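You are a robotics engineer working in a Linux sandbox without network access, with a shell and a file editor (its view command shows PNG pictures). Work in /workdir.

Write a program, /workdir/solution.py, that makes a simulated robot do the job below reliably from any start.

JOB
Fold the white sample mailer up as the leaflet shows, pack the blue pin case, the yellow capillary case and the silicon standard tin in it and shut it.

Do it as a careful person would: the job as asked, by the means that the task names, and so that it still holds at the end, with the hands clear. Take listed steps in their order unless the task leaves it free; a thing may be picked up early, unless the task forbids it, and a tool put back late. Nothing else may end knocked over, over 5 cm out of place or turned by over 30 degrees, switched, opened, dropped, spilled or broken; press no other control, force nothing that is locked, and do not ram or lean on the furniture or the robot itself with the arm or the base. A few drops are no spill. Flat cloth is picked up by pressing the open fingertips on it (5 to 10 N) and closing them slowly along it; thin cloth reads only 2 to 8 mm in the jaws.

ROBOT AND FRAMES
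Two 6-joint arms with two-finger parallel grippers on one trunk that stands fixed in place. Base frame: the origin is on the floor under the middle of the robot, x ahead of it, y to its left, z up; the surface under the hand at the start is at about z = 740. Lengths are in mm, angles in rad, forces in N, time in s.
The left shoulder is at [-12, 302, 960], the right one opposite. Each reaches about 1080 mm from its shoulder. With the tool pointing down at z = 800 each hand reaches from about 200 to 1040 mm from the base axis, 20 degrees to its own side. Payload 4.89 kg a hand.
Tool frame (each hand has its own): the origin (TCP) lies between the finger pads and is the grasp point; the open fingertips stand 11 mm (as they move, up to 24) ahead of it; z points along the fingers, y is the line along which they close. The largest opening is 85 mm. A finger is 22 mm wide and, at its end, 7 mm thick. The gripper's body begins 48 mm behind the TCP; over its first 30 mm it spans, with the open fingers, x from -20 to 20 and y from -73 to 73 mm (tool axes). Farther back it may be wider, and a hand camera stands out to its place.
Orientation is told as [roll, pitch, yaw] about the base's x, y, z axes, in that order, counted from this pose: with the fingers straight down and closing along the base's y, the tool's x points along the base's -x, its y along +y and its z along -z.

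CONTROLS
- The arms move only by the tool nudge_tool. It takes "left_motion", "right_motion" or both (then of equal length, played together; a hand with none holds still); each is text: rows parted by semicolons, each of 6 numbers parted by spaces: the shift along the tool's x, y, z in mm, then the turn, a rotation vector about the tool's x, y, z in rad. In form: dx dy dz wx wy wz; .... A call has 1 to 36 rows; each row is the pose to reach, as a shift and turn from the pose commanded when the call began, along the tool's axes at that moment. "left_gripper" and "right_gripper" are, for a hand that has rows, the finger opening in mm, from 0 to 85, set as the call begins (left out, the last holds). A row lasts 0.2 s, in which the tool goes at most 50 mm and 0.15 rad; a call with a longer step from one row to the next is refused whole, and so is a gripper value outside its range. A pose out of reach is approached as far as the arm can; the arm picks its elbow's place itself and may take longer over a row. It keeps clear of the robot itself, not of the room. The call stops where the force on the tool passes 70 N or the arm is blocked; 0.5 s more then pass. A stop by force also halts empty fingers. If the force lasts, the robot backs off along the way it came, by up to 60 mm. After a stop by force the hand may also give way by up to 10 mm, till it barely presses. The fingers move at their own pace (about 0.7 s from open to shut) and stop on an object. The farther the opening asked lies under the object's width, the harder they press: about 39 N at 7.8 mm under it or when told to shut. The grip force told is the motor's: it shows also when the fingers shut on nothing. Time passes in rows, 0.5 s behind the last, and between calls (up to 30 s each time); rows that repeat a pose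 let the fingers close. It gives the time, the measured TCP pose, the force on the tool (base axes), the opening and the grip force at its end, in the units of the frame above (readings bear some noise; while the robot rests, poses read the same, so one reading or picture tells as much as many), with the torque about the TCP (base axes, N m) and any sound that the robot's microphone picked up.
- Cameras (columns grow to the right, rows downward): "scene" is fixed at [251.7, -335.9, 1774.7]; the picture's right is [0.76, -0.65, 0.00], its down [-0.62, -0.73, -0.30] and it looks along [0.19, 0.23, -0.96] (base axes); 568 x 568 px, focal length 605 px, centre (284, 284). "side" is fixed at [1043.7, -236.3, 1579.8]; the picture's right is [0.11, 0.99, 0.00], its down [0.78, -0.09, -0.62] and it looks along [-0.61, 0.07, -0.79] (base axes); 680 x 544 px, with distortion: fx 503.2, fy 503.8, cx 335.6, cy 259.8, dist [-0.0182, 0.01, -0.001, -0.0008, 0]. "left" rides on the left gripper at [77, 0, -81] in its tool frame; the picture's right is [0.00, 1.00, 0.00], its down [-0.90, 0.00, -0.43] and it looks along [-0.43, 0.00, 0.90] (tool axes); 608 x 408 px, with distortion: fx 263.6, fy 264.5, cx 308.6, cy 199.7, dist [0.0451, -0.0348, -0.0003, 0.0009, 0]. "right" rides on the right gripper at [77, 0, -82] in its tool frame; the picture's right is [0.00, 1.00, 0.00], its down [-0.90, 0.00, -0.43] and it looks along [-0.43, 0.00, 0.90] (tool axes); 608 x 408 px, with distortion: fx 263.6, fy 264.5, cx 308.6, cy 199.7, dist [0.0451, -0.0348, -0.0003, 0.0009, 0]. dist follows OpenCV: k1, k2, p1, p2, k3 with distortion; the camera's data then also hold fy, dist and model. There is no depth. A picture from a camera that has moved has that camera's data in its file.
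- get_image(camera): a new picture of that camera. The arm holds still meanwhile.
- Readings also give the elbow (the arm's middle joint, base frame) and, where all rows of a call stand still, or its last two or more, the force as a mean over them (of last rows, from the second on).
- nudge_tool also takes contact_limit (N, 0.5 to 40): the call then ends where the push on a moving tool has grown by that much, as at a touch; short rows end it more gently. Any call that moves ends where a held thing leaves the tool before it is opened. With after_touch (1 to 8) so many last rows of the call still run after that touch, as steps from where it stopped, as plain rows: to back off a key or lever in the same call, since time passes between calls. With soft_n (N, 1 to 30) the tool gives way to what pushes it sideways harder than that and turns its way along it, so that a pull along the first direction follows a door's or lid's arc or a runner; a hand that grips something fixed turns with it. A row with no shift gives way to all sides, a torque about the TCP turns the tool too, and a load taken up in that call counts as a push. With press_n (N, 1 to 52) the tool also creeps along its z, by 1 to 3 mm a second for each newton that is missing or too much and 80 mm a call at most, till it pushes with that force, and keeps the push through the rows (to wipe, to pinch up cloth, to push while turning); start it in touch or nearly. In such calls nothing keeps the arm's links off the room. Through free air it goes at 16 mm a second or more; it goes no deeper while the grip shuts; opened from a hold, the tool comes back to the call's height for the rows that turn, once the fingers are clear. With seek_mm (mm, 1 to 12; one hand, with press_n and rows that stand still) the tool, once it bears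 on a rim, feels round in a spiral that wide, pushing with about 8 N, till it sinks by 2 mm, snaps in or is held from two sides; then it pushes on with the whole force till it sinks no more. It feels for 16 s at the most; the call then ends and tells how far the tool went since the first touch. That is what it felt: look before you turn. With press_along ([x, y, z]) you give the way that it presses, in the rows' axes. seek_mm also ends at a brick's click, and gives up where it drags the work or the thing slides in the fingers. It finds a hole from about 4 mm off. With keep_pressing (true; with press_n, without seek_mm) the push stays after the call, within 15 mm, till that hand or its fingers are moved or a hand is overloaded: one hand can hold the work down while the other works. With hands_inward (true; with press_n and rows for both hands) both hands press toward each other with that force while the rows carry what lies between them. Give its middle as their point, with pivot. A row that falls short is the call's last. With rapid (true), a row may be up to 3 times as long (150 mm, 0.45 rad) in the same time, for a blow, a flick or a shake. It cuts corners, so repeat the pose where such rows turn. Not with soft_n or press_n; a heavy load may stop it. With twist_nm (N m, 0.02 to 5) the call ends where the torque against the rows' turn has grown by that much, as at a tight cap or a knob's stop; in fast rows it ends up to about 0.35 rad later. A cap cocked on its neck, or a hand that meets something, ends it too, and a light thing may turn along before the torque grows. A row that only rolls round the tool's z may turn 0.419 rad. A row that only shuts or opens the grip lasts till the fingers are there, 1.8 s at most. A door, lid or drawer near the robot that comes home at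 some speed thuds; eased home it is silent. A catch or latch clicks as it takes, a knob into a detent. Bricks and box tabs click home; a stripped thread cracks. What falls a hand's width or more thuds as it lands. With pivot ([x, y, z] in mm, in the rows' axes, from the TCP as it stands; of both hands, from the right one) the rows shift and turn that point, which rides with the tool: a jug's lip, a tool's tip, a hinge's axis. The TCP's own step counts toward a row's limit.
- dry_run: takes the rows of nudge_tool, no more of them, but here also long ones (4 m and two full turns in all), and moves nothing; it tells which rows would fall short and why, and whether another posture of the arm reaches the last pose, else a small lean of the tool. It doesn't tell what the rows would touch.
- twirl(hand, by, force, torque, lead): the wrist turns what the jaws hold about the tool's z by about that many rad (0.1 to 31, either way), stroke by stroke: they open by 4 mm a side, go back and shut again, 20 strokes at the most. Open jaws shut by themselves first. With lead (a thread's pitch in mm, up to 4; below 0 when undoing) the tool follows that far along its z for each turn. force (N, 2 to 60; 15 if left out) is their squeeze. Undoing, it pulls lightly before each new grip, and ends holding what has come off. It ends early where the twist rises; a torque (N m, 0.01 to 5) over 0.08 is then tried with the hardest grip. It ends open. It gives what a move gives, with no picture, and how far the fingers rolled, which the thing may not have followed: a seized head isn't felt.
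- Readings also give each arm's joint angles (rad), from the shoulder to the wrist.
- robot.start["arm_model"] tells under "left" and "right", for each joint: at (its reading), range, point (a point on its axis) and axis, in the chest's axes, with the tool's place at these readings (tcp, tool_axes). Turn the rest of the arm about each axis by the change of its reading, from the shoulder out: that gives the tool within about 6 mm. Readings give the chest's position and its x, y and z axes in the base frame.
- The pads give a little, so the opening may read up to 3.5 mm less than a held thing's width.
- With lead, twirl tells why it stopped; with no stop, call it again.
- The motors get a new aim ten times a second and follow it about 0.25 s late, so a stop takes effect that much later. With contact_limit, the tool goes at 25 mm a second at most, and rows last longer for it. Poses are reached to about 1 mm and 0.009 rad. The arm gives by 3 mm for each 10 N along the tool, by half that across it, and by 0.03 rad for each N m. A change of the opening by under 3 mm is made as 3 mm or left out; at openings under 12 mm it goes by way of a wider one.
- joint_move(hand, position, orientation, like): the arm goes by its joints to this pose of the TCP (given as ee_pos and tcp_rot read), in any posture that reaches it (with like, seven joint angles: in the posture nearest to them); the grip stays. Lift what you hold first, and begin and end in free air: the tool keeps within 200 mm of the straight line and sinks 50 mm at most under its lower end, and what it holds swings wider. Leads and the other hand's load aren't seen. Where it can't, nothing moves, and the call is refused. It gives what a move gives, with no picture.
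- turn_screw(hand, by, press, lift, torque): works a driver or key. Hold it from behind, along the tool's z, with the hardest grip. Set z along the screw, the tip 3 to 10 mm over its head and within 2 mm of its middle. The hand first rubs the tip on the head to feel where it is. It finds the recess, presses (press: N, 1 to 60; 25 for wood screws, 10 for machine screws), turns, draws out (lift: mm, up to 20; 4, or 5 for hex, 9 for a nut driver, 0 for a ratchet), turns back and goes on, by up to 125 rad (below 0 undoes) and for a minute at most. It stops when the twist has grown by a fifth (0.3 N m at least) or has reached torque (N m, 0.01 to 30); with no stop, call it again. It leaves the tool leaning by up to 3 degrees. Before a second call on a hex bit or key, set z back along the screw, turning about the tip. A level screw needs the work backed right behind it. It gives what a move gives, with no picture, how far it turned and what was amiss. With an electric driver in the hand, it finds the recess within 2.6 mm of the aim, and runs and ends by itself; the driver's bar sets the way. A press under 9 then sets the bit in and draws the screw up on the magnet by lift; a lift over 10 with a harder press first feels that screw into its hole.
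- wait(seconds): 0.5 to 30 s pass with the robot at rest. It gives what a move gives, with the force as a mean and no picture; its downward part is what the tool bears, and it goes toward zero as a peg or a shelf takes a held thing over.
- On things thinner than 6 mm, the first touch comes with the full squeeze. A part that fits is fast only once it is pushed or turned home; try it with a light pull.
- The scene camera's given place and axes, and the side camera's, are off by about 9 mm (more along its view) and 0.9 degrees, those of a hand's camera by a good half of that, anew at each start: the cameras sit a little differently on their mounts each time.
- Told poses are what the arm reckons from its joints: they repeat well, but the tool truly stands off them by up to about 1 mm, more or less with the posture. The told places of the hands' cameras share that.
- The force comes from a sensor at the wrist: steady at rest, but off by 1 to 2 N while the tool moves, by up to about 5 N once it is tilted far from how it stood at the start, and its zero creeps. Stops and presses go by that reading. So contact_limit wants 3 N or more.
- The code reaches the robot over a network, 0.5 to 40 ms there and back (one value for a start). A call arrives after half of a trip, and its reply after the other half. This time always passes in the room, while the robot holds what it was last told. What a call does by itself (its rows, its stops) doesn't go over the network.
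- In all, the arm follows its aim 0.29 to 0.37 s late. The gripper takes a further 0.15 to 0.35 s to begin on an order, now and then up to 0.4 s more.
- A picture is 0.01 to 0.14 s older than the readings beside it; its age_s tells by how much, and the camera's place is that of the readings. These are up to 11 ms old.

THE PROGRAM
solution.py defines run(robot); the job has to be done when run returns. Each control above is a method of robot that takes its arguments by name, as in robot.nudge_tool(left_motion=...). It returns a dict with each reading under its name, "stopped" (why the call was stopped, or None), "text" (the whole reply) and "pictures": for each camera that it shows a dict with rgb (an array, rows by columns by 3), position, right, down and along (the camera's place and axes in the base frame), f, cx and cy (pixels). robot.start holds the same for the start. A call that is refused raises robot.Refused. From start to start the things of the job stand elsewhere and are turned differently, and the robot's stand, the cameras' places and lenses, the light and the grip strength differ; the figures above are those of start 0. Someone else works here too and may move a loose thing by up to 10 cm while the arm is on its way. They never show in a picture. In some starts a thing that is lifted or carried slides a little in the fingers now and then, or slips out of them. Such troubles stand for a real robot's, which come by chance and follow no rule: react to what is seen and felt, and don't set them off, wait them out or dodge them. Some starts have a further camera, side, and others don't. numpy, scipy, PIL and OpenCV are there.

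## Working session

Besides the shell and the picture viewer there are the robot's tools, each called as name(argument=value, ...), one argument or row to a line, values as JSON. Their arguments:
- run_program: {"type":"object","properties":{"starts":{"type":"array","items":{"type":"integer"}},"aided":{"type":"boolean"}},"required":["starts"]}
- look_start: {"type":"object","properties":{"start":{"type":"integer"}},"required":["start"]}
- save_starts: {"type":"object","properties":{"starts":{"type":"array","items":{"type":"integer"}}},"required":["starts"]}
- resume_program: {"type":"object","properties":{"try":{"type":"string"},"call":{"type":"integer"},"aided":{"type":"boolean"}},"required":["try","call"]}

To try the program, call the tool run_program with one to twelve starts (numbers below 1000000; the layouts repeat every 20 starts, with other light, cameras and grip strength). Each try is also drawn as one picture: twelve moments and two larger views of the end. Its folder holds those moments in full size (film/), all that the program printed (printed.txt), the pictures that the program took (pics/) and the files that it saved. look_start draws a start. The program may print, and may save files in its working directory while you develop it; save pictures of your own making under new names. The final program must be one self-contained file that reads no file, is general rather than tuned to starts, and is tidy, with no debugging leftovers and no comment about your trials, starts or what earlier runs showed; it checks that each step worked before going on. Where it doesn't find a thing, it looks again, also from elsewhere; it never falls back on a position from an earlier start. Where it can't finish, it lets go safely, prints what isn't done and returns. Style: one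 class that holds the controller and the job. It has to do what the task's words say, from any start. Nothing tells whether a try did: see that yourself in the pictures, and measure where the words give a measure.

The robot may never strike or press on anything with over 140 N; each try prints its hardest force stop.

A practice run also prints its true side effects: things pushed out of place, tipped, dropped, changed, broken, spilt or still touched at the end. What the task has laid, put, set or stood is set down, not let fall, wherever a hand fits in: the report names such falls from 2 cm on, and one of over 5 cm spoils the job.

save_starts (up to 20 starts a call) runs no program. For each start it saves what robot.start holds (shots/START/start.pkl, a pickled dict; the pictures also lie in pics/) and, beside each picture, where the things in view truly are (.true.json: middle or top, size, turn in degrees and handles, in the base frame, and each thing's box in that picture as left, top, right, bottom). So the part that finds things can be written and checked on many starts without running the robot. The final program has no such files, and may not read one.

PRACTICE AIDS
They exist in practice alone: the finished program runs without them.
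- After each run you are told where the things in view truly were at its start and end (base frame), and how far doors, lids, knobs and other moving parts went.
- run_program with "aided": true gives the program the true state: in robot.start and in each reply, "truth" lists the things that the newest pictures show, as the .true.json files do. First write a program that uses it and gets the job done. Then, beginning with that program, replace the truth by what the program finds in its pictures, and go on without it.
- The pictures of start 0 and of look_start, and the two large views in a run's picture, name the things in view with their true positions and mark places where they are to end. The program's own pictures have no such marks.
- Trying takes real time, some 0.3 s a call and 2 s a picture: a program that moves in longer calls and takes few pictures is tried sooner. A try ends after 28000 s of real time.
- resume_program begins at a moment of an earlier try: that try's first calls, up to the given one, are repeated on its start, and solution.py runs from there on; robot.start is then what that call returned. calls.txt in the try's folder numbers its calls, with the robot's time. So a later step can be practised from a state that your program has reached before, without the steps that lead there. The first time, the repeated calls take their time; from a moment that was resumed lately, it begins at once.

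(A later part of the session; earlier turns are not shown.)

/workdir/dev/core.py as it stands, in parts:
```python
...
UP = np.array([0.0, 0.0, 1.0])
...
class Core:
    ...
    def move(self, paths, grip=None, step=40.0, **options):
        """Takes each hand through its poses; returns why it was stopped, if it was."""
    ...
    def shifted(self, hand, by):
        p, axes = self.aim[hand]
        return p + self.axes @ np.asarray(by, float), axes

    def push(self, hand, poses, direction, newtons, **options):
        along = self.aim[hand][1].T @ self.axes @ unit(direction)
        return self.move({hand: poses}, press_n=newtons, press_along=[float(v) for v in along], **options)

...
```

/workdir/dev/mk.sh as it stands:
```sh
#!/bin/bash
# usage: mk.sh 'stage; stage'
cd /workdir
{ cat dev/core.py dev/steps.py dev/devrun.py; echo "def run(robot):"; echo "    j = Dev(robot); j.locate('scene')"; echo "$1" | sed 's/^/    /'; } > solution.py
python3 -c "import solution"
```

```bash
cd /workdir; cat dev/steps.py; cat dev/devrun.py
```

```text
class Steps(Core):
    @property
    def heading(self):
        return np.degrees(np.arctan2(self.axes[1, 0], self.axes[0, 0]))

    def home(self, side):
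        """A place high up on a hand's own side, from which its camera sees the mailer."""
        axes = tool()
        return self.origin + [-30, side * 230, 290] - axes @ tip(0), axes

    def park(self, *sides):
        paths = {}
        for side in sides:
            p, axes = self.aim[HAND[side]]
            end = self.home(side)
            paths[HAND[side]] = [(np.array([*(0.8 * p + 0.2 * end[0])[:2], max(p[2], TABLE + 220)]), axes), end]
        self.travel(paths)

    # ---- holding the card down

    def hold(self, hand, x, y, axes, opening):
        self.travel({hand: [self.at((x, y, z), axes, tip(opening)) for z in (230, 14)]}, {hand: opening})
        self.push(hand, [self.aim[hand]] * 5, -UP, 40, keep_pressing=True)
        self.note('hold', hand)

    def let_go(self, hand, height=130):
        p, axes = self.measured(hand)
        self.aim[hand] = (p - 12 * UP, axes)
        self.move({hand: [(p + 10 * UP, axes), (p + height * UP, axes)]})
        self.settle(hand)

    def raise_edge(self, hand, hinge, flat, radius, axes, facing, newtons, last=72):
        """Lifts a flap that lies flat, by the friction of a fingertip pressed against its edge."""
        flat, facing = np.asarray(flat, float), unit(facing)
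        corner = foremost(axes, facing)
        start = hinge + flat * radius - facing * 7
        self.travel({hand: [self.at([*start[:2], z], axes, corner) for z in (60, 5)]}, {hand: 0})
        self.move({hand: [self.at([*start[:2], -5], axes, corner)]}, step=2, contact_limit=4)
        self.note('touch', hand, self.where(hand, corner))
        self.move({hand: [self.shifted(hand, (0, 0, 0.2))]})
        self.push(hand, [self.aim[hand]] * 9, facing, newtons)
        self.note('edge', hand, self.where(hand, corner))
        stages = last * np.array([0, 0.15, 0.4, 0.7, 1])
        for a0, a1 in zip(stages, stages[1:]):
            arc = [swing(hinge, flat, UP, radius, a)[0] for a in np.linspace(a0, a1, 2 + int(radius * np.radians(a1 - a0) / 3.5))]
            middle = np.radians((a0 + a1) / 2)
            self.push(hand, [self.shifted(hand, q - arc[0]) for q in arc[1:]], np.cos(middle) * facing - np.sin(middle) * UP, newtons)
            q = self.where(hand, corner) - hinge
            self.note('arc', hand, np.hypot(q @ flat, q[2]), np.degrees(np.arctan2(q[2], q @ flat)))
        self.move({hand: [self.shifted(hand, 12 * UP), self.shifted(hand, 12 * UP + flat * (15 + radius * (1 - np.cos(np.radians(last)))))]})
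        self.settle(hand)

    def follow(self, hand, path, step=25):
        return self.move({hand: [self.at(*pose[1:]) for pose in path]}, step=step)

    # ---- paths

    @staticmethod
    def front_wall_path(side, angles):
        hinge = np.array([-51.5, side * 40, CARD / 2])
        for angle in angles:
            lean = np.interp(angle, [100, 146], [22, 28])
            axes = tool(0, -lean, 0)
            if angle + lean < 90:
                point = swing(hinge, (-1, 0, 0), UP, 68, angle)[0] + 13 * axes[:, 2]
            else:
                point = swing(hinge, (-1, 0, 0), UP, 55, angle)[0]
            yield angle, point, axes, tip(0) + [-11, 0, 0]

    @staticmethod
    def back_wall_path(side, angles):
        for angle in angles:
            lean = np.interp(angle, [65, 100, 120, 146], [22, 15, 25, 15])
            axes = tool(side * np.interp(angle, [50, 80], [19, 0]), lean, side * np.interp(angle, [30, 65, 120, 135], [10, 25, 25, 10]))
            hinge = np.array([51.5, side * np.interp(angle, [120, 126, 136], [104, 65, 30]), CARD / 2])
            slid = np.interp(angle, [65, 95, 120, 126, 136], [18, 25, 35, 45, 96])
            if angle + lean < 90:
                point = swing(hinge, (1, 0, 0), UP, 153, angle)[0] + slid * axes[:, 2]
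            else:
                point = swing(hinge, (1, 0, 0), UP, 153 - slid, angle)[0]
            yield angle, point, axes, tip(0) + [11, 0, 0]

    @staticmethod
    def ear_path(side, end, wall, angles):
        """end: -1 for the front wall's ear, 1 for the back wall's."""
        rise = np.array([end * np.cos(np.radians(wall)), 0, np.sin(np.radians(wall))])
        inward = np.array([-end * rise[2], 0, end * rise[0]])
        hinge = np.array([end * 51.5, side * 84.7, CARD / 2]) + 16 * rise
        for angle in angles:
            if end > 0:
                axes = tool(side * np.interp(angle, [30, 130], [-90, 0]), np.interp(angle, [0, 50, 90, 130, 168], [28, 8, -5, -15, -18]),
                            side * np.interp(angle, [50, 90, 130, 168], [33, 33, 25, 20]))
                radius = np.interp(angle, [0, 90], [38, 35])
            else:
                axes = tool(0, np.interp(angle, [0, 60, 120], [-15, -10, 5]), side * np.interp(angle, [0, 60], [0, 12]))
                radius = np.interp(angle, [40, 80, 130, 168], [35, 31, 31, 35])
            point, normal = swing(hinge, (0, side, 0), inward, radius, angle)
            yield angle, point, axes, foremost(axes, normal)

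    # ---- the steps

    def fold_front_wall(self):
        side = (1 if self.heading > 0 else -1) * (1 if abs(self.heading) < 38 else -1)
        hand, other = HAND[side], HAND[-side]
        self.hold(other, 28, side * 10, tool(0, 30), 85)
        self.travel({hand: [self.at((-135, side * 50, 130), tool(), tip(0))]}, {hand: 0})
        self.locate(hand)
        self.raise_edge(hand, np.array([-51.5, side * 40, CARD / 2]), (-1, 0, 0), 68, tool(), (1, 0, 0), 15, 66)
        self.locate(hand)
        path = list(self.front_wall_path(side, np.linspace(21, 146, 18)))
        self.travel({hand: [self.at(path[0][1] + [-12, 0, z], *path[0][2:]) for z in (40, 0)]})
        self.follow(hand, path)
        self.wait(8)
        self.note('over', hand); self.show('over', other)
        self.follow(hand, self.front_wall_path(side, np.linspace(130, 65, 6)))
        self.settle(hand)
        self.park(side)
        self.let_go(other)
        self.park(-side)

    def fold_back_wall(self):
        side = 1 if self.heading > 25 else -1
        hand, other = HAND[side], HAND[-side]
        self.locate(other)
        self.hold(other, -12, side * 20, tool(0, -8), 85)
        axes = tool(side * 19)
        self.travel({hand: [self.at((215, side * 110, 150), axes, tip(0))]}, {hand: 0})
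        self.locate(hand)
        self.raise_edge(hand, np.array([51.5, side * 104, CARD / 2]), (1, 0, 0), 153, axes, (-0.947, -side * 0.32, 0), 12, 45)
        self.show('raised', other)
        path = list(self.back_wall_path(side, np.linspace(11, 95, 13)))
        self.travel({hand: [self.at(path[0][1] + [22, 0, z], *path[0][2:]) for z in (80, 0)]})
        self.follow(hand, path)
        self.note('up', hand); self.show('up', other)
        self.follow(hand, self.back_wall_path(side, np.linspace(80, 35, 5)))
        self.settle(hand)
        self.let_go(other, 150)
        self.locate(other)
        self.hold(other, 0, -side * 195, tool(side * 60), 60)
        self.locate(hand)
        self.follow(hand, self.back_wall_path(side, np.linspace(41, 146, 22)))
        self.wait(8)
        self.note('over', hand); self.show('over', other)
        self.follow(hand, self.back_wall_path(side, np.linspace(140, 70, 12)))
        self.settle(hand)
        self.travel({hand: [self.shifted(hand, (0, side * 90, 30))]})
        self.let_go(other, 150)
        self.park(1, -1)

    def fold_ears(self, side):
        hand, other = HAND[side], HAND[-side]
        self.locate(other)
        self.hold(other, -8, -side * 80, tool(0, -8), 70)
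        for end in (1, -1):
            self.locate(hand)
            path = list(self.ear_path(side, end, 87, np.linspace(-35, 168, 16)))
            _, point, axes, offset = path[0]
            self.travel({hand: [self.at(point + [0, side * 70, 130], axes, offset), self.at(point + [0, side * 25, 40], axes, offset), self.at(point, axes, offset)]}, {hand: 0})
            self.follow(hand, path[1:])
            self.wait(2)
            self.note('over', hand); self.show('over', other)
            self.follow(hand, path[-3:3:-2])
            self.settle(hand)
            self.travel({hand: [self.shifted(hand, (0, side * 30, 40)), self.shifted(hand, (0, side * 70, 130))]})
            self.show('ear', hand)
        self.let_go(other, 150)
        self.park(1, -1)

    def fold_side(self, side):
        hand, other = HAND[side], HAND[-side]
        self.locate(other)
        self.hold(other, -8, -side * 85, tool(0, -8), 70)
        self.travel({hand: [self.at((-24, side * 240, 150), tool(), tip(0))]}, {hand: 0})
        self.locate(hand)
        self.raise_edge(hand, np.array([-24, side * 159.5, CARD / 2]), (0, side, 0), 69.5, tool(), (0, -side, 0), 8, 65)
        self.show('raised', hand)
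        lead = tip(0) + [0, -side * 7, 0]
        def pose(x, y, z, lean): return self.at((x, side * y, z), tool(0, 0, side * lean), lead)
        self.travel({hand: [pose(-20, 240, 60, 30), pose(-20, 234, 13, 35)]})
        path = [pose(-20, 222, 14, 35), pose(-20, 212, 22, 35), pose(-20, 196, 42, 35), pose(-15, 175, 62, 35)]
        path += [pose(-5, 88 + 102 * np.cos(np.radians(a)), 1 + 102 * np.sin(np.radians(a)), np.interp(a, [45, 107], [35, 15])) for a in np.linspace(47, 107, 7)]
        self.move({hand: path}, step=14)
        self.note('up', hand); self.show('up', hand)
        self.move({hand: [pose(0, 53, 91, 8), pose(0, 48, 82, 0)]}, step=6)
        self.note('over', hand); self.show('over', hand)
        def astride(y, z, w): return self.at((0, side * y, z), tool(), tip(w))
        self.move({hand: [self.aim[hand]] * 2 + [astride(73, 78, 38)]}, {hand: 38}, step=5)
        self.note('open', hand); self.show('open', hand)
        self.move({hand: [astride(73, 50, 38)]}, step=6)
        self.note('half', hand); self.show('half', hand)
        self.move({hand: [astride(73, 26, 38)]}, step=6)
        self.note('down', hand); self.show('down', hand)
        for w in (28, 19, 12):
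            self.move({hand: [astride(min(84.5, 92 - w / 2), 26, w)] * 3}, {hand: w})
            self.note('pinch', hand); self.show('pinch', hand)
        self.move({hand: [self.aim[hand]] * 4}, {hand: 0})
        self.note('shut', hand); self.show('shut', hand)
        print(self.now['text'])
        self.move({hand: [self.aim[hand]] * 4}, {hand: 30})
        self.travel({hand: [astride(84.5, 130, 30)]})
        self.show('free', hand)
        self.let_go(other, 150)
        self.park(1, -1)

def print(*a):
    with open('log.txt', 'a') as f: f.write(' '.join(map(str, a)) + '\n')


class Dev(Steps):
    T = {}
    def look(self, cam):
        reply = self.robot.get_image(camera=cam)
        for t in reply.get('truth', []):
            self.T[t['name'].replace('white sample mailer', 'M')] = dict(t, when=self.now['clock'])
        return reply['pictures'][cam]

    def fresh(self):
        return {k: v for k, v in self.T.items() if v['when'] == self.now['clock']}

    def locate(self, cam):
        self.look(cam)
        for c in ('scene', 'left', 'right'):
            if 'M' not in self.fresh(): self.look(c)
        m = self.T['M']
        self.origin, self.axes = np.array([*m['centre'][:2], TABLE]), turn(UP, m['yaw'] + 90)
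        self.report('loc')

    def report(self, tag):
        T = self.fresh(); m = T.get('M', {})
        short = lambda k: ''.join(w[0] if w in ('left', 'right', 'wall') else w[:3].title() for w in k[2:].split())
        print('%s t=%.0f' % (tag, self.now['clock']), m.get('centre'), m.get('yaw'), m.get('tilt') or '', ' '.join('%s=%.0f' % (short(k), v['now']) for k, v in sorted(T.items()) if 'now' in v and abs(v['now']) > 1.5))

    def show(self, tag, *cams):
        for c in cams: self.look(c)
        self.look('scene')
        self.report(' ' + tag)

    def note(self, tag, hand, *values):
        import re
        np.set_printoptions(suppress=True)
        sound = re.findall(r'[^.\n]*(?:click|thud|crack|sound)[^.\n]*', self.now['text'])
        print('  ', tag, hand[0], 'F', np.round(self.force(hand), 1), 'w %.1f' % self.now[hand + '_grip_width'], *[np.round(v, 1) for v in values], *sound)
```

```bash
cd /workdir; cat dev/geo.py; cat dev/fake.py; cat dev/tools.py
```

```text
import numpy as np, pickle, glob, json, cv2
from scipy.spatial import cKDTree
from scipy.spatial.transform import Rotation as Rot
from scipy.optimize import least_squares
def mir(p): return [(x,-y) for x,y in p]
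# name: parent, hinge point (flat), fold direction (outward unit), polygon (flat)
PAN={'base':(None,None,None,[(-51.5,-88),(51.5,-88),(51.5,88),(-51.5,88)]),
 'front':('base',(-51.5,0),(-1,0),[(-51.5,-85),(-119.5,-85),(-119.5,85),(-51.5,85)]),
 'back':('base',(51.5,0),(1,0),[(51.5,-85),(119.5,-85),(119.5,85),(51.5,85)]),
 'lid':('back',(119.5,0),(1,0),[(119.5,-77),(219,-77),(219,77),(119.5,77)]),
 'tuck':('lid',(219,0),(1,0),[(219,-72),(262,-72),(275,-65),(280,-52),(280,52),(275,65),(262,72),(219,72)])}
for s,n in ((1,'L'),(-1,'R')):
    f=(lambda p:p) if s>0 else mir
    ear=[(54,84.7),(54,128),(58,132),(100,132),(115.7,105.7),(115.7,84.7)]
    PAN['be'+n]=('back',(0,s*84.7),(0,s),f(ear))
    PAN['fe'+n]=('front',(0,s*84.7),(0,s),f([(-x,y) for x,y in ear]))
    PAN['wing'+n]=('lid',(0,s*77),(0,s),f([(122,77),(126,92),(135,106),(150,124),(165,136),(193,136),(213,77)]))
    PAN['out'+n]=('base',(0,s*88),(0,s),f([(-53,88),(53,88),(53,156),(-53,156)]))
    PAN['top'+n]=('out'+n,(0,s*156),(0,s),f([(-53,156),(53,156),(53,163),(-53,163)]))
    PAN['in'+n]=('top'+n,(0,s*163),(0,s),f([(-48,163),(48,163),(45.5,229),(-45.5,229)]))
def fk(ang):
    T={}
    for n,(par,hp,d,poly) in PAN.items():
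        if par is None: T[n]=(np.eye(3),np.array([0,0,1.25])); continue
        R=Rot.from_rotvec(np.cross([*d,0],[0,0,1])*np.radians(ang.get(n,0))).as_matrix(); h=np.array([*hp,0.])
        Rp,tp=T[par]; T[n]=(Rp@R,tp+Rp@(h-R@h))
    return T
def polydist(xy,poly):
    poly=np.array(poly,float); a=poly; b=np.roll(poly,-1,0); e=b-a
    t=np.clip(((xy[:,None]-a)*e).sum(-1)/(e*e).sum(-1),0,1); d=np.linalg.norm(xy[:,None]-a-t[...,None]*e,axis=-1).min(1)
    cr=e[:,0]*(xy[:,None,1]-a[:,1])-e[:,1]*(xy[:,None,0]-a[:,0]); ins=(cr>=0).all(1)|(cr<=0).all(1)
    return np.where(ins,0,d)
def boxpts(lo,hi,d=4):
    g=[np.linspace(a,b,max(2,int(np.ceil((b-a)/d))+1)) for a,b in zip(lo,hi)]
    I=np.stack(np.meshgrid(*[np.arange(len(x)) for x in g],indexing='ij'),-1).reshape(-1,3)
    m=np.any((I==0)|(I==[len(x)-1 for x in g]),1); I=I[m]
    return np.stack([g[k][I[:,k]] for k in range(3)],1)
def link(a,b,r,hx,d=4):
    a,b=np.array(a,float),np.array(b,float); n=int(np.linalg.norm(b-a)/d)+2; P=[]
    for c in np.linspace(a,b,n):
        for t in np.linspace(0,2*np.pi,8,endpoint=False):
            for x in np.linspace(-hx,hx,4): P.append([x,c[0]+r*np.cos(t),c[1]+r*np.sin(t)])
    return np.array(P)
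def cyl(r,z0,z1,d=6):
    return np.array([[r*np.cos(t),r*np.sin(t),z] for z in np.arange(z0,z1+.1,d) for t in np.linspace(0,2*np.pi,int(2*np.pi*r/d),endpoint=False)])
_g={}
def grip(w):
    w=round(w)
    if w in _g: return _g[w]
    a=w/2-5.7; J1=np.array([13.2+a,60.9+np.sqrt(57.49**2-a*a)]); J2=J1+[18,-6.5]; tip=J1[1]+44.5
    q=np.radians(46*(1-w/85)); D=np.array([30.6,54.9])+np.array([[np.cos(q),-np.sin(q)],[np.sin(q),np.cos(q)]])@[31.5,-3.76]
    pad=boxpts([-11,w/2,tip-37.5],[11,w/2+7,tip],3); 
    rest=np.vstack([boxpts([-11,w/2+7,tip-37.5],[11,w/2+12,tip-8],4),link(J1,J2,6,13),link((w/2+10,tip-34),J2,6,13),link((w/2+9,tip-11),J2+[3,0],3,11),link(J2,D,6,13),link(D,(30.6,54.9),6,13),link((13.2,60.9),J1,6,19.5)])
    both=lambda P:np.vstack([P,P*[1,-1,1]])-[0,0,138.2]
    body=np.vstack([boxpts([-20,-37.5,60],[20,37.5,75],5),cyl(37.5,0,60),cyl(45,-160,0,10),boxpts([20,-15,15],[70,15,30],6)])-[0,0,138.2]
    _g[w]={'pad':both(pad),'link':both(rest),'body':body,'cam':boxpts([62,-22,-117],[100,22,-78],5)}
    return _g[w]
def hand(p,R,w): return {k:p+v@R.T for k,v in grip(w).items()}
def clear(H,ang,skip=(),thr=8):
    """H: hand parts in box frame. returns sorted list of near contacts"""
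    T=fk(ang); out=[]
    for k,P in H.items():
        z=P[:,2].min()
        if z<thr and (k,'table') not in skip: out.append((round(z,1),k,'table'))
        for n,(R,t) in T.items():
            if (k,n) in skip: continue
            L=(P-t)@R; m=np.abs(L[:,2])<thr+2
            if m.any():
                d=np.hypot(polydist(L[m,:2],PAN[n][3]),L[m,2]).min()-1.25
                if d<thr: out.append((round(d,1),k,n))
    return sorted(out)
def handhand(A,B):
    a=np.vstack(list(A.values())); b=np.vstack(list(B.values())); return cKDTree(a).query(b)[0].min()
class Arm:
    def __init__(s,start,h):
        m=start['arm_model'][h]; s.i=[0,1,3,4,5,6]
        s.q0=np.array(m['at'])[s.i]; s.rng=np.array(m['range'])[s.i]; C=np.array(start['chest position'])
        s.pt=np.array(m['point'])[s.i]+C; s.ax=np.array(m['axis'])[s.i]; s.tcp=np.array(m['tcp'])+C; s.Rt=np.array(m['tool_axes']).T
    def fk(s,q):
        R=np.eye(3); t=np.zeros(3); P=[]
        for k in range(6):
            P.append(R@s.pt[k]+t); Rk=Rot.from_rotvec(s.ax[k]*(q[k]-s.q0[k])).as_matrix()
            t=t+R@(s.pt[k]-Rk@s.pt[k]); R=R@Rk
        return R@s.tcp+t,R@s.Rt,np.array(P)
    def ik(s,p,R,q=None):
        def f(q):
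            a,b,_=s.fk(q); return np.r_[(a-p)/200,Rot.from_matrix(b@R.T).as_rotvec()]
        r=least_squares(f,s.q0 if q is None else q,method='lm'); return r.x,np.linalg.norm(r.fun)
def layout(n):
    T={}
    for f in glob.glob(f'/workdir/shots/{n}/pics/*.true.json'):
        for t in json.load(open(f))['things']: T[t['name']]=t
    return pickle.load(open(f'/workdir/shots/{n}/start.pkl','rb')),T
def armpts(arm,q):
    p,R,P=arm.fk(q); w3=P[5]-100*R[:,2]; u=(P[4]-P[3])/np.linalg.norm(P[4]-P[3]); v=(w3-P[4])/np.linalg.norm(w3-P[4])
    seg={'fore':(P[2],P[3]),'w1':(P[3]-20*u,P[4]),'w2':(P[4]-20*v,w3),'w3':(w3-20*R[:,2],P[5]+30*R[:,2])}
    return {k:np.linspace(a,b,int(np.linalg.norm(b-a)/10)+2) for k,(a,b) in seg.items()}
def armdist(A,B):
    return min((cKDTree(a).query(b)[0].min(),i,j) for i,a in A.items() for j,b in B.items())
import sys; sys.path.insert(0,'/workdir/dev')
from geo import *
import importlib.util
D=np.diag([-1.,1,-1])
def rod(a,t):
    K=np.array([[0,-a[2],a[1]],[a[2],0,-a[0]],[-a[1],a[0],0]]); return np.eye(3)+np.sin(t)*K+(1-np.cos(t))*K@K
class FArm(Arm):
    def fk(s,q):
        R=np.eye(3); t=np.zeros(3); P=[]; s.A=[]
        for k in range(6):
            P.append(R@s.pt[k]+t); a=s.ax[k]/np.linalg.norm(s.ax[k]); s.A.append(R@a); Rk=rod(a,q[k]-s.q0[k])
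            t=t+R@(s.pt[k]-Rk@s.pt[k]); R=R@Rk
        return R@s.tcp+t,R@s.Rt,np.array(P)
    def ik(s,p,R,q):
        q=q.copy()
        for i in range(6):
            a,b,P=s.fk(q); E=R@b.T; e=np.r_[(p-a)/200,0.5*np.array([E[2,1]-E[1,2],E[0,2]-E[2,0],E[1,0]-E[0,1]])]
            if np.linalg.norm(e)<2e-3: break
            A=np.array(s.A); J=np.vstack([np.cross(A,a-P).T/200,A.T]); q+=np.linalg.solve(J.T@J+1e-4*np.eye(6),J.T@e)
        return q,np.linalg.norm(e)
class Fake:
    class Refused(Exception): pass
    def __init__(s,n,dang=0):
        s.start,s.T=layout(n); s.arm={h:FArm(s.start,h) for h in ('left','right')}; s.q={h:a.q0.copy() for h,a in s.arm.items()}
        s.pose={h:(np.array(s.start[h+'_ee_pos'],float),Rot.from_euler('xyz',s.start[h+'_tcp_rot']).as_matrix()@D) for h in s.arm}
        s.w={h:85 for h in s.arm}; s.worst={}; s.stage=''; s.t=0; s.geo={}
        m=s.T['white sample mailer']; a=np.radians(m['yaw']+90); s.c=np.array(m['centre'][:2]); s.a=a
        P=np.vstack([v[3] for v in PAN.values()]); s.xmax=(P[:,0]*np.cos(a)-P[:,1]*np.sin(a)).max()+s.c[0]
        for h in s.arm: s.update(h)
    def update(s,h):
        s.q[h],e=s.arm[h].ik(*s.pose[h],s.q[h]); H=hand(*s.pose[h],s.w[h]); s.geo[h]=(armpts(s.arm[h],s.q[h]),np.vstack(list(H.values()))[::5]); return e
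    def rec(s,k,v,info=''):
        k=(s.stage,k)
        if k not in s.worst or v<s.worst[k][0]: s.worst[k]=(v,info,s.t)
    def obst(s,P):
        out={}
        t=s.T.get('mailer leaflet'); 
        if t:
            b=np.radians(t['yaw']+90); d=P[:,:2]-t['centre'][:2]; u=d@[np.cos(b),np.sin(b)]+96.5; v=np.abs(d@[-np.sin(b),np.cos(b)])-210
        else: u=P[:,0]-s.xmax; v=np.abs(P[:,1]+100)-260
        z=P[:,2]-740; out['stand']=np.max([(z*193-u*265)/328-5,v,z-265,-u],0).min()
        for k in ('laundry basket','dispatch board','standards board'):
            t=s.T.get(k)
            if t:
                b=np.radians(t['yaw']); d=P[:,:2]-t['centre'][:2]
                out[k[:8]]=np.max([np.abs(d@[np.cos(b),np.sin(b)])-t['size'][0]/2,np.abs(d@[-np.sin(b),np.cos(b)])-t['size'][1]/2,z-(90 if k[0]=='l' else 24)],0).min()
        return out
    def nudge_tool(s,**a):
        rows={h:np.array([[float(x) for x in r.split()] for r in a[h+'_motion'].split(';')]) for h in s.arm if h+'_motion' in a}
        base=dict(s.pose); n=len(next(iter(rows.values()))); assert n<=36; stopped=None
        for h in rows: s.w[h]=a.get(h+'_gripper',s.w[h])
        for i in range(n):
            s.t+=0.2
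            for h,r in rows.items():
                p0,R0=base[h]; p=p0+R0@r[i,:3]; R=R0@Rot.from_rotvec(r[i,3:]).as_matrix()
                if 'press_along' in a and i==n-1 and not r.any(): p=p+R0@np.array(a['press_along'])*8
                assert np.linalg.norm(p-s.pose[h][0])<=58.1
                s.pose[h]=(p,R)
                if 'contact_limit' in a and (grip(s.w[h])['pad']@R.T+p)[:,2].min()<740.5: stopped='as much as was asked'
                e=s.update(h); q=s.q[h]; g=s.arm[h].rng
                m=np.minimum(q-g[:,0],g[:,1]-q); s.rec('joint',np.degrees(m.min()) if e<0.01 else -99,h[0]+str(m.argmin()))
                s.rec('wristsing',np.degrees(np.arcsin(abs(np.sin(q[4])))),h[0])
                for k,v in s.obst(s.geo[h][1]).items(): s.rec(k,v,h[0])
                A=np.vstack([v for k,v in s.geo[h][0].items() if k!='w3'])
                for k,v in s.obst(A).items(): s.rec(k,v-55,h[0]+'arm')
                s.rec('armz',A[:,2].min()-740-55,h[0])
            (a1,h1),(a2,h2)=s.geo['left'],s.geo['right']
            d=min((np.linalg.norm(x[::2,None]-y[::2],axis=-1).min()-(115 if 'fore' in (i,j) else 100),i+j) for i,x in a1.items() for j,y in a2.items()); s.rec('arms',*d)
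            t1,t2=cKDTree(h1),cKDTree(h2); s.rec('hands',t1.query(h2[::2],distance_upper_bound=100)[0].min())
            s.rec('armhand',min(t1.query(np.vstack([a2['fore'],a2['w1'],a2['w2']]),distance_upper_bound=200)[0].min(),t2.query(np.vstack([a1['fore'],a1['w1'],a1['w2']]),distance_upper_bound=200)[0].min())-60)
            if stopped: break
        s.t+=0.5
        return s.reply(stopped)
    def reply(s,stopped=None):
        r={'stopped':stopped,'text':'','clock':s.t}
        for h,(p,R) in s.pose.items(): r.update({h+'_ee_pos':p,h+'_tcp_rot':Rot.from_matrix(R@D).as_euler('xyz'),h+'_ft_force':[0,0,0],h+'_grip_width':s.w[h],h+'_grasp_force':0})
        return r
    def wait(s,seconds): s.t+=seconds; return s.reply()
LIM={'joint':10,'wristsing':20,'stand':20,'laundry ':10,'dispatch':3,'standard':3,'arms':25,'hands':15,'armhand':25,'armz':30}
def check(n,script,src):
    g={}; exec(src,g); g['print']=lambda *a:None
    f=Fake(n)
    class J(g['Steps']):
        def locate(s,*a,**k): pass
        def show(s,*a): pass
        def note(s,*a): pass
    j=J(f); j.origin=np.array([*f.c,740.]); j.axes=rod([0,0,1],f.a); g['j']=j
    for l in script:
        f.stage=l[2:22]; exec(l,g)
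    return '%d(%.0f) t=%.0f '%(n,np.degrees(f.a),f.t)+' | '.join('%s %s %.0f %s@%.0f'%(k[0],k[1],*v) for k,v in f.worst.items() if v[0]<LIM[k[1]])
if __name__=='__main__':
    from multiprocessing import Pool
    src=open('/workdir/dev/core.py').read()+open('/workdir/dev/steps.py').read()
    ns=range(20) if len(sys.argv)<3 else eval(sys.argv[2])
    with Pool(2) as p:
        for r in p.starmap(check,[(n,sys.argv[1].split('; '),src) for n in ns]): print(r)
import numpy as np, cv2, json, glob, os
def loadpic(path):
    d=json.load(open(path.replace('.png','.json'))); d={k:(np.array(v) if isinstance(v,list) else v) for k,v in d.items()}
    d['rgb']=cv2.imread(path)[:,:,::-1].copy(); return d
def project(pic,P):
    P=np.asarray(P,float); d=P-pic['position']
    z=d@pic['along']; x=(d@pic['right'])/z; y=(d@pic['down'])/z
    if 'dist' in pic:
        k1,k2,p1,p2,k3=pic['dist']; r2=np.minimum(x*x+y*y,2.5); k=1+k1*r2+k2*r2**2+k3*r2**3
        x,y=x*k+2*p1*x*y+p2*(r2+2*x*x), y*k+p1*(r2+2*y*y)+2*p2*x*y
    return np.stack([pic['f']*x+pic['cx'],pic.get('fy',pic['f'])*y+pic['cy']],-1)
def ortho(pic,c,ang,xr,yr,z,res):
    X=np.arange(xr[1],xr[0],-res); Y=np.arange(yr[1],yr[0],-res); XX,YY=np.meshgrid(X,Y,indexing='ij')
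    ca,sa=np.cos(ang),np.sin(ang)
    P=np.stack([c[0]+ca*XX-sa*YY,c[1]+sa*XX+ca*YY,XX*0+z],-1); uv=project(pic,P).astype(np.float32)
    return cv2.remap(pic['rgb'],uv[...,0],uv[...,1],cv2.INTER_CUBIC)
```

View /workdir/start0/pics/000_scene.png

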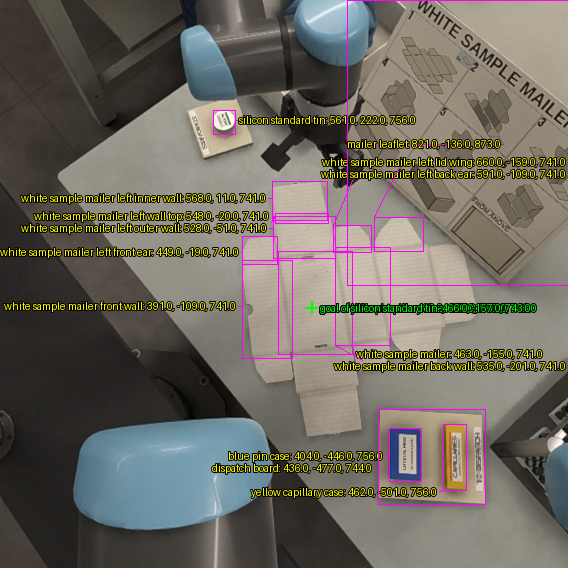

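```bash
cd /workdir; ls runs/017_start12 runs/017_start12/film runs/017_start12/pics; cat runs/017_start12/log.txt; cat runs/017_start12/calls.txt | cut -c1-150 | tail -50; ls *.png /tmp/*.png 2>/dev/null
```

```text
runs/017_start12:
calls.txt
film
film.png
log.txt
pics
printed.txt
solution.py

runs/017_start12/film:
00_0s.png
01_24s.png
02_52s.png
03_70s.png
04_92s.png
05_113s.png
06_133s.png
07_157s.png
08_185s.png
09_191s.png
10_198s.png
11_215s.png

runs/017_start12/pics:
033_scene.json
033_scene.png
034_left.json
034_left.png
039_right.json
039_right.png
052_left.json
052_left.png
053_scene.json
053_scene.png
056_left.json
056_left.png
057_scene.json
057_scene.png
060_left.json
060_left.png
064_right.json
064_right.png
069_left.json
069_left.png
070_scene.json
070_scene.png
076_left.json
076_left.png
080_right.json
080_right.png
086_left.json
086_left.png
087_scene.json
087_scene.png
090_right.json
090_right.png
091_scene.json
091_scene.png
092_right.json
092_right.png
097_left.json
097_left.png
098_scene.json
098_scene.png
101_right.json
101_right.png
102_scene.json
102_scene.png
105_left.json
105_left.png
110_right.json
110_right.png
122_right.json
122_right.png
123_scene.json
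123_scene.png
126_right.json
126_right.png
127_scene.json
127_scene.png
129_right.json
129_right.png
130_scene.json
130_scene.png
132_right.json
132_right.png
133_scene.json
133_scene.png
135_right.json
135_right.png
136_scene.json
136_scene.png
138_right.json
138_right.png
139_scene.json
139_scene.png
141_right.json
141_right.png
142_scene.json
142_scene.png
144_right.json
144_right.png
145_scene.json
145_scene.png
147_right.json
147_right.png
148_scene.json
148_scene.png
150_right.json
150_right.png
151_scene.json
151_scene.png
154_right.json
154_right.png
155_scene.json
155_scene.png
158_left.json
158_left.png
159_right.json
159_right.png
160_scene.json
160_scene.png
loc t=45 [470.0, 17.0, 741.0] -89.0  lFroEar=-7 rFroEar=-7
loc t=45 [470.0, 17.0, 741.0] -89.0  lFroEar=-7 rFroEar=-7
   hold l F [-5.8  2.9 37.7] w 86.0
loc t=52 [470.0, 17.0, 741.0] -89.0  Frow=84 lFroEar=-7 rFroEar=-7
   touch r F [1.5 0.1 1.9] w 0.0 [ 211.1 -106.3    0.3]
   edge r F [10.4 -3.9  0.1] w 0.0 [ 203.3 -104.1    1.8]
   arc r F [ 9.2 -4.3  0.8] w 0.0 151.6 7.2
   arc r F [ 9.6 -3.3  1.6] w 0.0 150.2 19.0
   arc r F [ 0.6 -0.2  0.5] w 0.0 113.2 35.0
   arc r F [ 0.6  0.7 -0.6] w 0.0 72.9 61.3
 raised t=71 [470.0, 17.0, 741.0] -89.0  Frow=84 lFroEar=-7 rFroEar=-7
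   up r F [ 1.3 -0.4 -0.3] w 0.0
 up t=76 [470.0, 17.0, 741.0] -89.0  Frow=84 lFroEar=-7 rFroEar=-7
loc t=80 [470.0, 17.0, 742.0] -89.0  Frow=84 lFroEar=-7 rFroEar=-7
   hold l F [-5.6  6.3 36.8] w 62.8
loc t=86 [470.0, 17.0, 742.0] -89.0  lFroEar=-7
   over r F [ 0.6 -0.4 -0.2] w 0.0
 over t=100 [470.0, 16.0, 742.0] -89.0  Frow=84 lFroEar=-7 rFroEar=-7
loc t=110 [470.0, 16.0, 742.0] -89.0  lFroEar=-7 rFroEar=-7
OFF left 3.2 []
   hold l F [-6.9  1.1 34.9] w 75.2
loc t=116 [470.0, 16.0, 741.0] -89.0  Frow=84 lFroEar=-7 rFroEar=-7
   over r F [1.1 1.  0.1] w 0.0
 over t=128 [470.0, 16.0, 741.0] -89.0  Frow=84 lFroEar=-7 rFroEar=-7
 ear t=133 [470.0, 16.0, 741.0] -89.0  Frow=84 lFroEar=-7
loc t=133 [470.0, 16.0, 741.0] -89.0  Frow=84 lFroEar=-7
   over r F [ 1.9 -0.2  0.4] w 0.0
 over t=145 [472.0, 18.0, 741.0] -88.0  Frow=76 lFroEar=-7 rFroEar=168
 ear t=149 [472.0, 18.0, 741.0] -88.0  Frow=70 lFroEar=-7 rFroEar=84
loc t=152 [472.0, 18.0, 742.0] -88.0  lFroEar=-7 rFroEar=84
   hold l F [-5.1  0.7 35.9] w 75.2
loc t=160 [472.0, 18.0, 741.0] -88.0  Frow=70 lFroEar=-7 rFroEar=84
   touch r F [0.4 0.1 0.7] w 0.0 [ -24.4 -235.9    0.3]
   edge r F [ 1.7 -6.6  0.5] w 0.0 [ -23.4 -227.2    0.2]
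   arc r F [-0.7 -7.4  1.6] w 0.0 67.4 8.6
   arc r F [-0.4 -7.4  2.2] w 0.0 67.1 25.8
   arc r F [-1.  -4.3  3.4] w 0.0 67.1 46.7
   arc r F [-0.2 -3.3  4.4] w 0.0 66.9 68.1
 raised t=178 [472.0, 18.0, 741.0] -88.0  Frow=70 lFroEar=-7 rInnw=26
   up r F [ 0.4 -0.4  1.5] w 0.0
 up t=185 [472.0, 18.0, 741.0] -88.0  Frow=70 lFroEar=-7 rFroEar=86 rInnw=58 rOutw=82 rwTop=12
   over r F [ 0.5 -0.5  1.4] w 0.0
 over t=186 [472.0, 18.0, 741.0] -88.0  Frow=70 lFroEar=-7 rFroEar=88 rInnw=75 rOutw=86 rwTop=12
   open r F [0.5 0.3 1.5] w 38.0
 open t=188 [472.0, 18.0, 741.0] -88.0  Frow=70 lFroEar=-7 rFroEar=96 rInnw=86 rOutw=82 rwTop=11
   half r F [-4.4 -0.2 21. ] w 43.2
 half t=191 [472.0, 18.0, 741.0] -88.0  Frow=71 lFroEar=-7 rFroEar=117 rInnw=102 rOutw=99 rwTop=19
   down r F [ 0.7 -4.   7.9] w 69.2
 down t=193 [472.0, 18.0, 741.0] -88.0  Frow=70 lFroEar=-7 rFroEar=98 rInnw=120 rOutw=93 rwTop=27
   pinch r F [ 1.  -5.1  4.2] w 56.8
 pinch t=195 [472.0, 18.0, 741.0] -88.0  Frow=70 lFroEar=-7 rFroEar=95 rInnw=128 rOutw=92 rwTop=25
   pinch r F [-0.1 -1.2  3.7] w 52.9
 pinch t=197 [472.0, 18.0, 741.0] -88.0  Frow=70 lFroEar=-7 rFroEar=90 rInnw=129 rOutw=91 rwTop=29
   pinch r F [-1.   2.7  4.3] w 52.0
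 pinch t=198 [472.0, 18.0, 741.0] -88.0  Frow=70 lFroEar=-7 rFroEar=90 rInnw=128 rOutw=90 rwTop=32
   shut r F [-0.9  2.6  4.1] w 52.0
 shut t=204 [472.0, 18.0, 741.0] -88.0  Frow=70 lFroEar=-7 rFroEar=90 rInnw=128 rOutw=90 rwTop=32
clock: 204.2
left_ee_pos: [457.8, 102.7, 757.8]
left_tcp_rot: [0.014, -0.136, 0.033]
left_ft_force: [-3.9, 1.4, 39.9]
left_mean force: [-4.05, 1.26, 39.62]
left_still pressing with: 40
left_ft_torque: [0.34, 0.41, 0.06]
left_grip_width: 75.7
left_grasp_force: 20.5
left_joint angles: [0.442, 0.478, 0.0, 2.206, 2.798, 1.644, 0.471]
left_elbow: [234.1, 330.0, 1337.1]
right_ee_pos: [476.0, -65.4, 791.9]
right_tcp_rot: [0.0, 0.0, 0.038]
right_ft_force: [-1.0, 2.6, 4.1]
right_mean force: [-1.01, 2.65, 4.34]
right_ft_torque: [0.0, 0.04, -0.02]
right_grip_width: 52.0
right_grasp_force: 3.9
right_joint angles: [0.459, 0.457, 0.0, 2.016, 2.473, 1.571, 0.421]
right_elbow: [225.0, -331.0, 1340.8]
right joints allow a turn about the tool's z of: [2.618, -3.491]
chest position: [-0.5, -0.1, 959.9]
chest axes: [[1.0, 0.0, 0.0008], [0.0, 1.0, 0.0001], [-0.0008, -0.0001, 1.0]]
STOP stopped in row 3 (right hand): the held thing left the tool; the commanded pose is now the measured one
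OFF right 15.9 ['stopped in row 3 (right hand): the held thing left the tool; the commanded pose is now the measured one']
 free t=212 [473.0, 18.0, 741.0] -88.0  Frow=70 lFroEar=-7 rFroEar=87 rInnw=76 rOutw=52 rwTop=17
 end t=215 [472.0, 18.0, 742.0] -88.0  lFroEar=-7 rFroEar=87 rInnw=76 rOutw=52 rwTop=17
89 159.6 s nudge_tool
90 159.6 s get_image
91 161.8 s nudge_tool
92 163.5 s nudge_tool
93 165.1 s nudge_tool
94 168.3 s nudge_tool
95 170.4 s nudge_tool
96 172.8 s nudge_tool
97 174.8 s nudge_tool
98 176.8 s nudge_tool
99 177.9 s nudge_tool
100 178.0 s get_image
101 178.0 s get_image
102 179.8 s nudge_tool
103 184.6 s nudge_tool
104 184.6 s get_image
105 184.6 s get_image
106 186.0 s nudge_tool
107 186.0 s get_image
108 186.0 s get_image
109 188.4 s nudge_tool
110 188.4 s get_image
111 188.4 s get_image
112 190.6 s nudge_tool
113 190.6 s get_image
114 190.7 s get_image
115 192.6 s nudge_tool
116 192.6 s get_image
117 192.6 s get_image
118 194.7 s nudge_tool
119 194.7 s get_image
120 194.8 s get_image
121 196.7 s nudge_tool
122 196.7 s get_image
123 196.8 s get_image
124 197.9 s nudge_tool
125 198.0 s get_image
126 198.0 s get_image
127 204.2 s nudge_tool
128 204.2 s get_image
129 204.2 s get_image
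130 210.9 s nudge_tool
131 211.9 s nudge_tool
132 211.9 s get_image
133 211.9 s get_image
134 213.0 s nudge_tool
135 215.4 s nudge_tool
136 215.4 s get_image
137 215.4 s get_image
138 215.4 s get_image
```

```bash
cd /workdir; python3 - <<'E'
s=open('dev/steps.py').read()
s=s.replace("""        self.move({hand: [self.shifted(hand, (0, 0, 0.2))]})
        self.push(hand, [self.aim[hand]] * 9, facing, newtons)
""","""        self.push(hand, [self.aim[hand]] * 9, facing - 0.17 * UP, newtons)
""")
open('dev/steps.py','w').write(s)
E
dev/mk.sh "j.fold_back_wall()
j.show('end','left','right')"
```

```text
(no output)
```

resume_program(
  try="016_start12",
  call=25,
  aided=true,
)

```text
start 12: the program ran to its end; ended at 108 s after 37 calls; force stops 0; side effects: none; picture: runs/018_start12/film.png
truly, at the start (base frame, mm): white sample mailer middle [466.0, 17.0, 741.0], turned -90.0 degrees; blue pin case middle [616.0, -293.0, 756.0], turned -92.0 degrees; white sample mailer inside top [470.0, 17.0, 743.0], turned -90.0 degrees; yellow capillary case middle [536.0, -290.0, 756.0], turned -92.0 degrees; silicon standard tin middle [590.0, 328.0, 756.0], turned 141.0 degrees; dispatch board middle [571.0, -291.0, 744.0], turned -92.0 degrees; lint-free cloth middle [716.0, -548.0, 851.0], its own corners [[811.0, -612.0, 851.0], [781.0, -458.0, 852.0], [626.0, -486.0, 853.0], [657.0, -640.0, 851.0]], 100% lying open; white sample mailer left lid wing middle [634.0, 120.0, 741.0], turned to 0.0 degrees (shut 90.0, open 0.0); white sample mailer left back ear middle [549.0, 125.0, 741.0], turned to 0.0 degrees (shut 90.0, open 0.0); standards board middle [597.0, 336.0, 744.0], turned 141.0 degrees; white sample mailer right inner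 wall middle [468.0, -179.0, 741.0], turned to -0.0 degrees (shut 90.0, open 0.0); white sample mailer left inner wall middle [464.0, 213.0, 741.0], turned to -0.0 degrees (shut 90.0, open 0.0); white sample mailer left wall top middle [465.0, 177.0, 741.0], turned to -0.0 degrees (shut 90.0, open 0.0); white sample mailer left outer wall middle [465.0, 139.0, 741.0], turned to -0.0 degrees (shut 90.0, open 0.0); white sample mailer right wall top middle [468.0, -143.0, 741.0], turned to -0.0 degrees (shut 90.0, open 0.0); white sample mailer lid middle [636.0, 18.0, 741.0], turned to -0.0 degrees (shut 90.0, open 0.0)
truly, at the end (base frame, mm): white sample mailer middle [469.0, 16.0, 742.0], turned -89.0 degrees; blue pin case middle [616.0, -293.0, 756.0], turned -92.0 degrees; white sample mailer inside top [473.0, 17.0, 743.0], turned -89.0 degrees; yellow capillary case middle [536.0, -290.0, 756.0], turned -92.0 degrees; silicon standard tin middle [590.0, 328.0, 756.0], turned 141.0 degrees; white sample mailer right front ear middle [414.0, -92.0, 774.0], turned to -7.0 degrees (shut 90.0, open 0.0); white sample mailer left front ear middle [410.0, 123.0, 774.0], turned to -7.0 degrees (shut 90.0, open 0.0); white sample mailer left inner wall middle [466.0, 213.0, 742.0], turned to 0.3 degrees (shut 90.0, open 0.0); white sample mailer right inner wall middle [473.0, -180.0, 742.0], turned to -0.0 degrees (shut 90.0, open 0.0); white sample mailer left wall top middle [466.0, 176.0, 742.0], turned to -0.3 degrees (shut 90.0, open 0.0); white sample mailer right wall top middle [472.0, -143.0, 742.0], turned to -0.0 degrees (shut 90.0, open 0.0); white sample mailer left outer wall middle [467.0, 139.0, 742.0], turned to -0.0 degrees (shut 90.0, open 0.0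); white sample mailer right outer wall middle [472.0, -106.0, 742.0], turned to 0.0 degrees (shut 90.0, open 0.0); dispatch board middle [571.0, -291.0, 744.0], turned -92.0 degrees; white sample mailer left back ear middle [551.0, 126.0, 742.0], turned to 0.1 degrees (shut 90.0, open 0.0); white sample mailer right back ear middle [555.0, -90.0, 742.0], turned to 0.0 degrees (shut 90.0, open 0.0)
truly, parts that move: white sample mailer left lid wing turns from 90 (shut) to 0 (open) degrees: 0 at the start, 0 to 0 on the way, 0 at the end; white sample mailer left back ear turns from 90 (shut) to 0 (open) degrees: 0 at the start, 0 to 0.1 on the way, 0.1 at the end; white sample mailer right inner wall turns from 90 (shut) to 0 (open) degrees: -0 at the start, -0 to -0 on the way, -0 at the end; white sample mailer left inner wall turns from 90 (shut) to 0 (open) degrees: -0 at the start, -0 to 0.3 on the way, 0.3 at the end; white sample mailer left wall top turns from 90 (shut) to 0 (open) degrees: -0 at the start, -0.3 to -0 on the way, -0.3 at the end; white sample mailer left outer wall turns from 90 (shut) to 0 (open) degrees: -0 at the start, -0 to -0 on the way, -0 at the end; white sample mailer right wall top turns from 90 (shut) to 0 (open) degrees: -0 at the start, -0 to -0 on the way, -0 at the end; white sample mailer lid turns from 90 (shut) to 0 (open) degrees: -0 at the start, -0 to 33.9 on the way, 11.1 at the end
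```

```bash
cd /workdir; ls runs | tail -3; cat runs/018_start12/log.txt
```

```text
016_start12
017_start12
018_start12
loc t=45 [470.0, 17.0, 741.0] -89.0  lFroEar=-7 rFroEar=-7
loc t=45 [470.0, 17.0, 741.0] -89.0  lFroEar=-7 rFroEar=-7
   hold l F [-6.8  6.8 37.9] w 86.0
loc t=52 [470.0, 17.0, 741.0] -89.0  Frow=84 lFroEar=-7 rFroEar=-7
   touch r F [ 0.9 -0.   1.8] w 0.0 [ 211.  -106.1   -0. ]
   edge r F [11.  -1.   4.5] w 0.0 [ 203.6 -103.3    0. ]
   arc r F [12.4 -1.6  0.2] w 0.0 151.7 5.9
   arc r F [ 9.7 -2.2  1.2] w 0.0 150.9 17.5
   arc r F [ 5.7 -2.8  1.8] w 0.0 144.1 31.9
   arc r F [ 0.6 -0.3  0.1] w 0.0 97.5 49.5
 raised t=69 [470.0, 17.0, 741.0] -89.0  Frow=84 lFroEar=-7 Lid=8 rFroEar=-7
   up r F [ 1.4 -0.3 -0.7] w 0.0
 up t=74 [469.0, 17.0, 741.0] -89.0  Frow=84 lFroEar=-7 rFroEar=-7
loc t=78 [469.0, 17.0, 742.0] -89.0  Frow=84 lFroEar=-7 Lid=11 rFroEar=-7
   hold l F [-7.1  5.9 36.2] w 63.7
loc t=84 [469.0, 17.0, 742.0] -89.0  lFroEar=-7 Lid=11
   over r F [ 0.3 -0.3 -0.1] w 0.0
 over t=98 [469.0, 17.0, 742.0] -89.0  Frow=84 lFroEar=-7 rFroEar=-7
 end t=108 [469.0, 16.0, 742.0] -89.0  lFroEar=-7 rFroEar=-7
```

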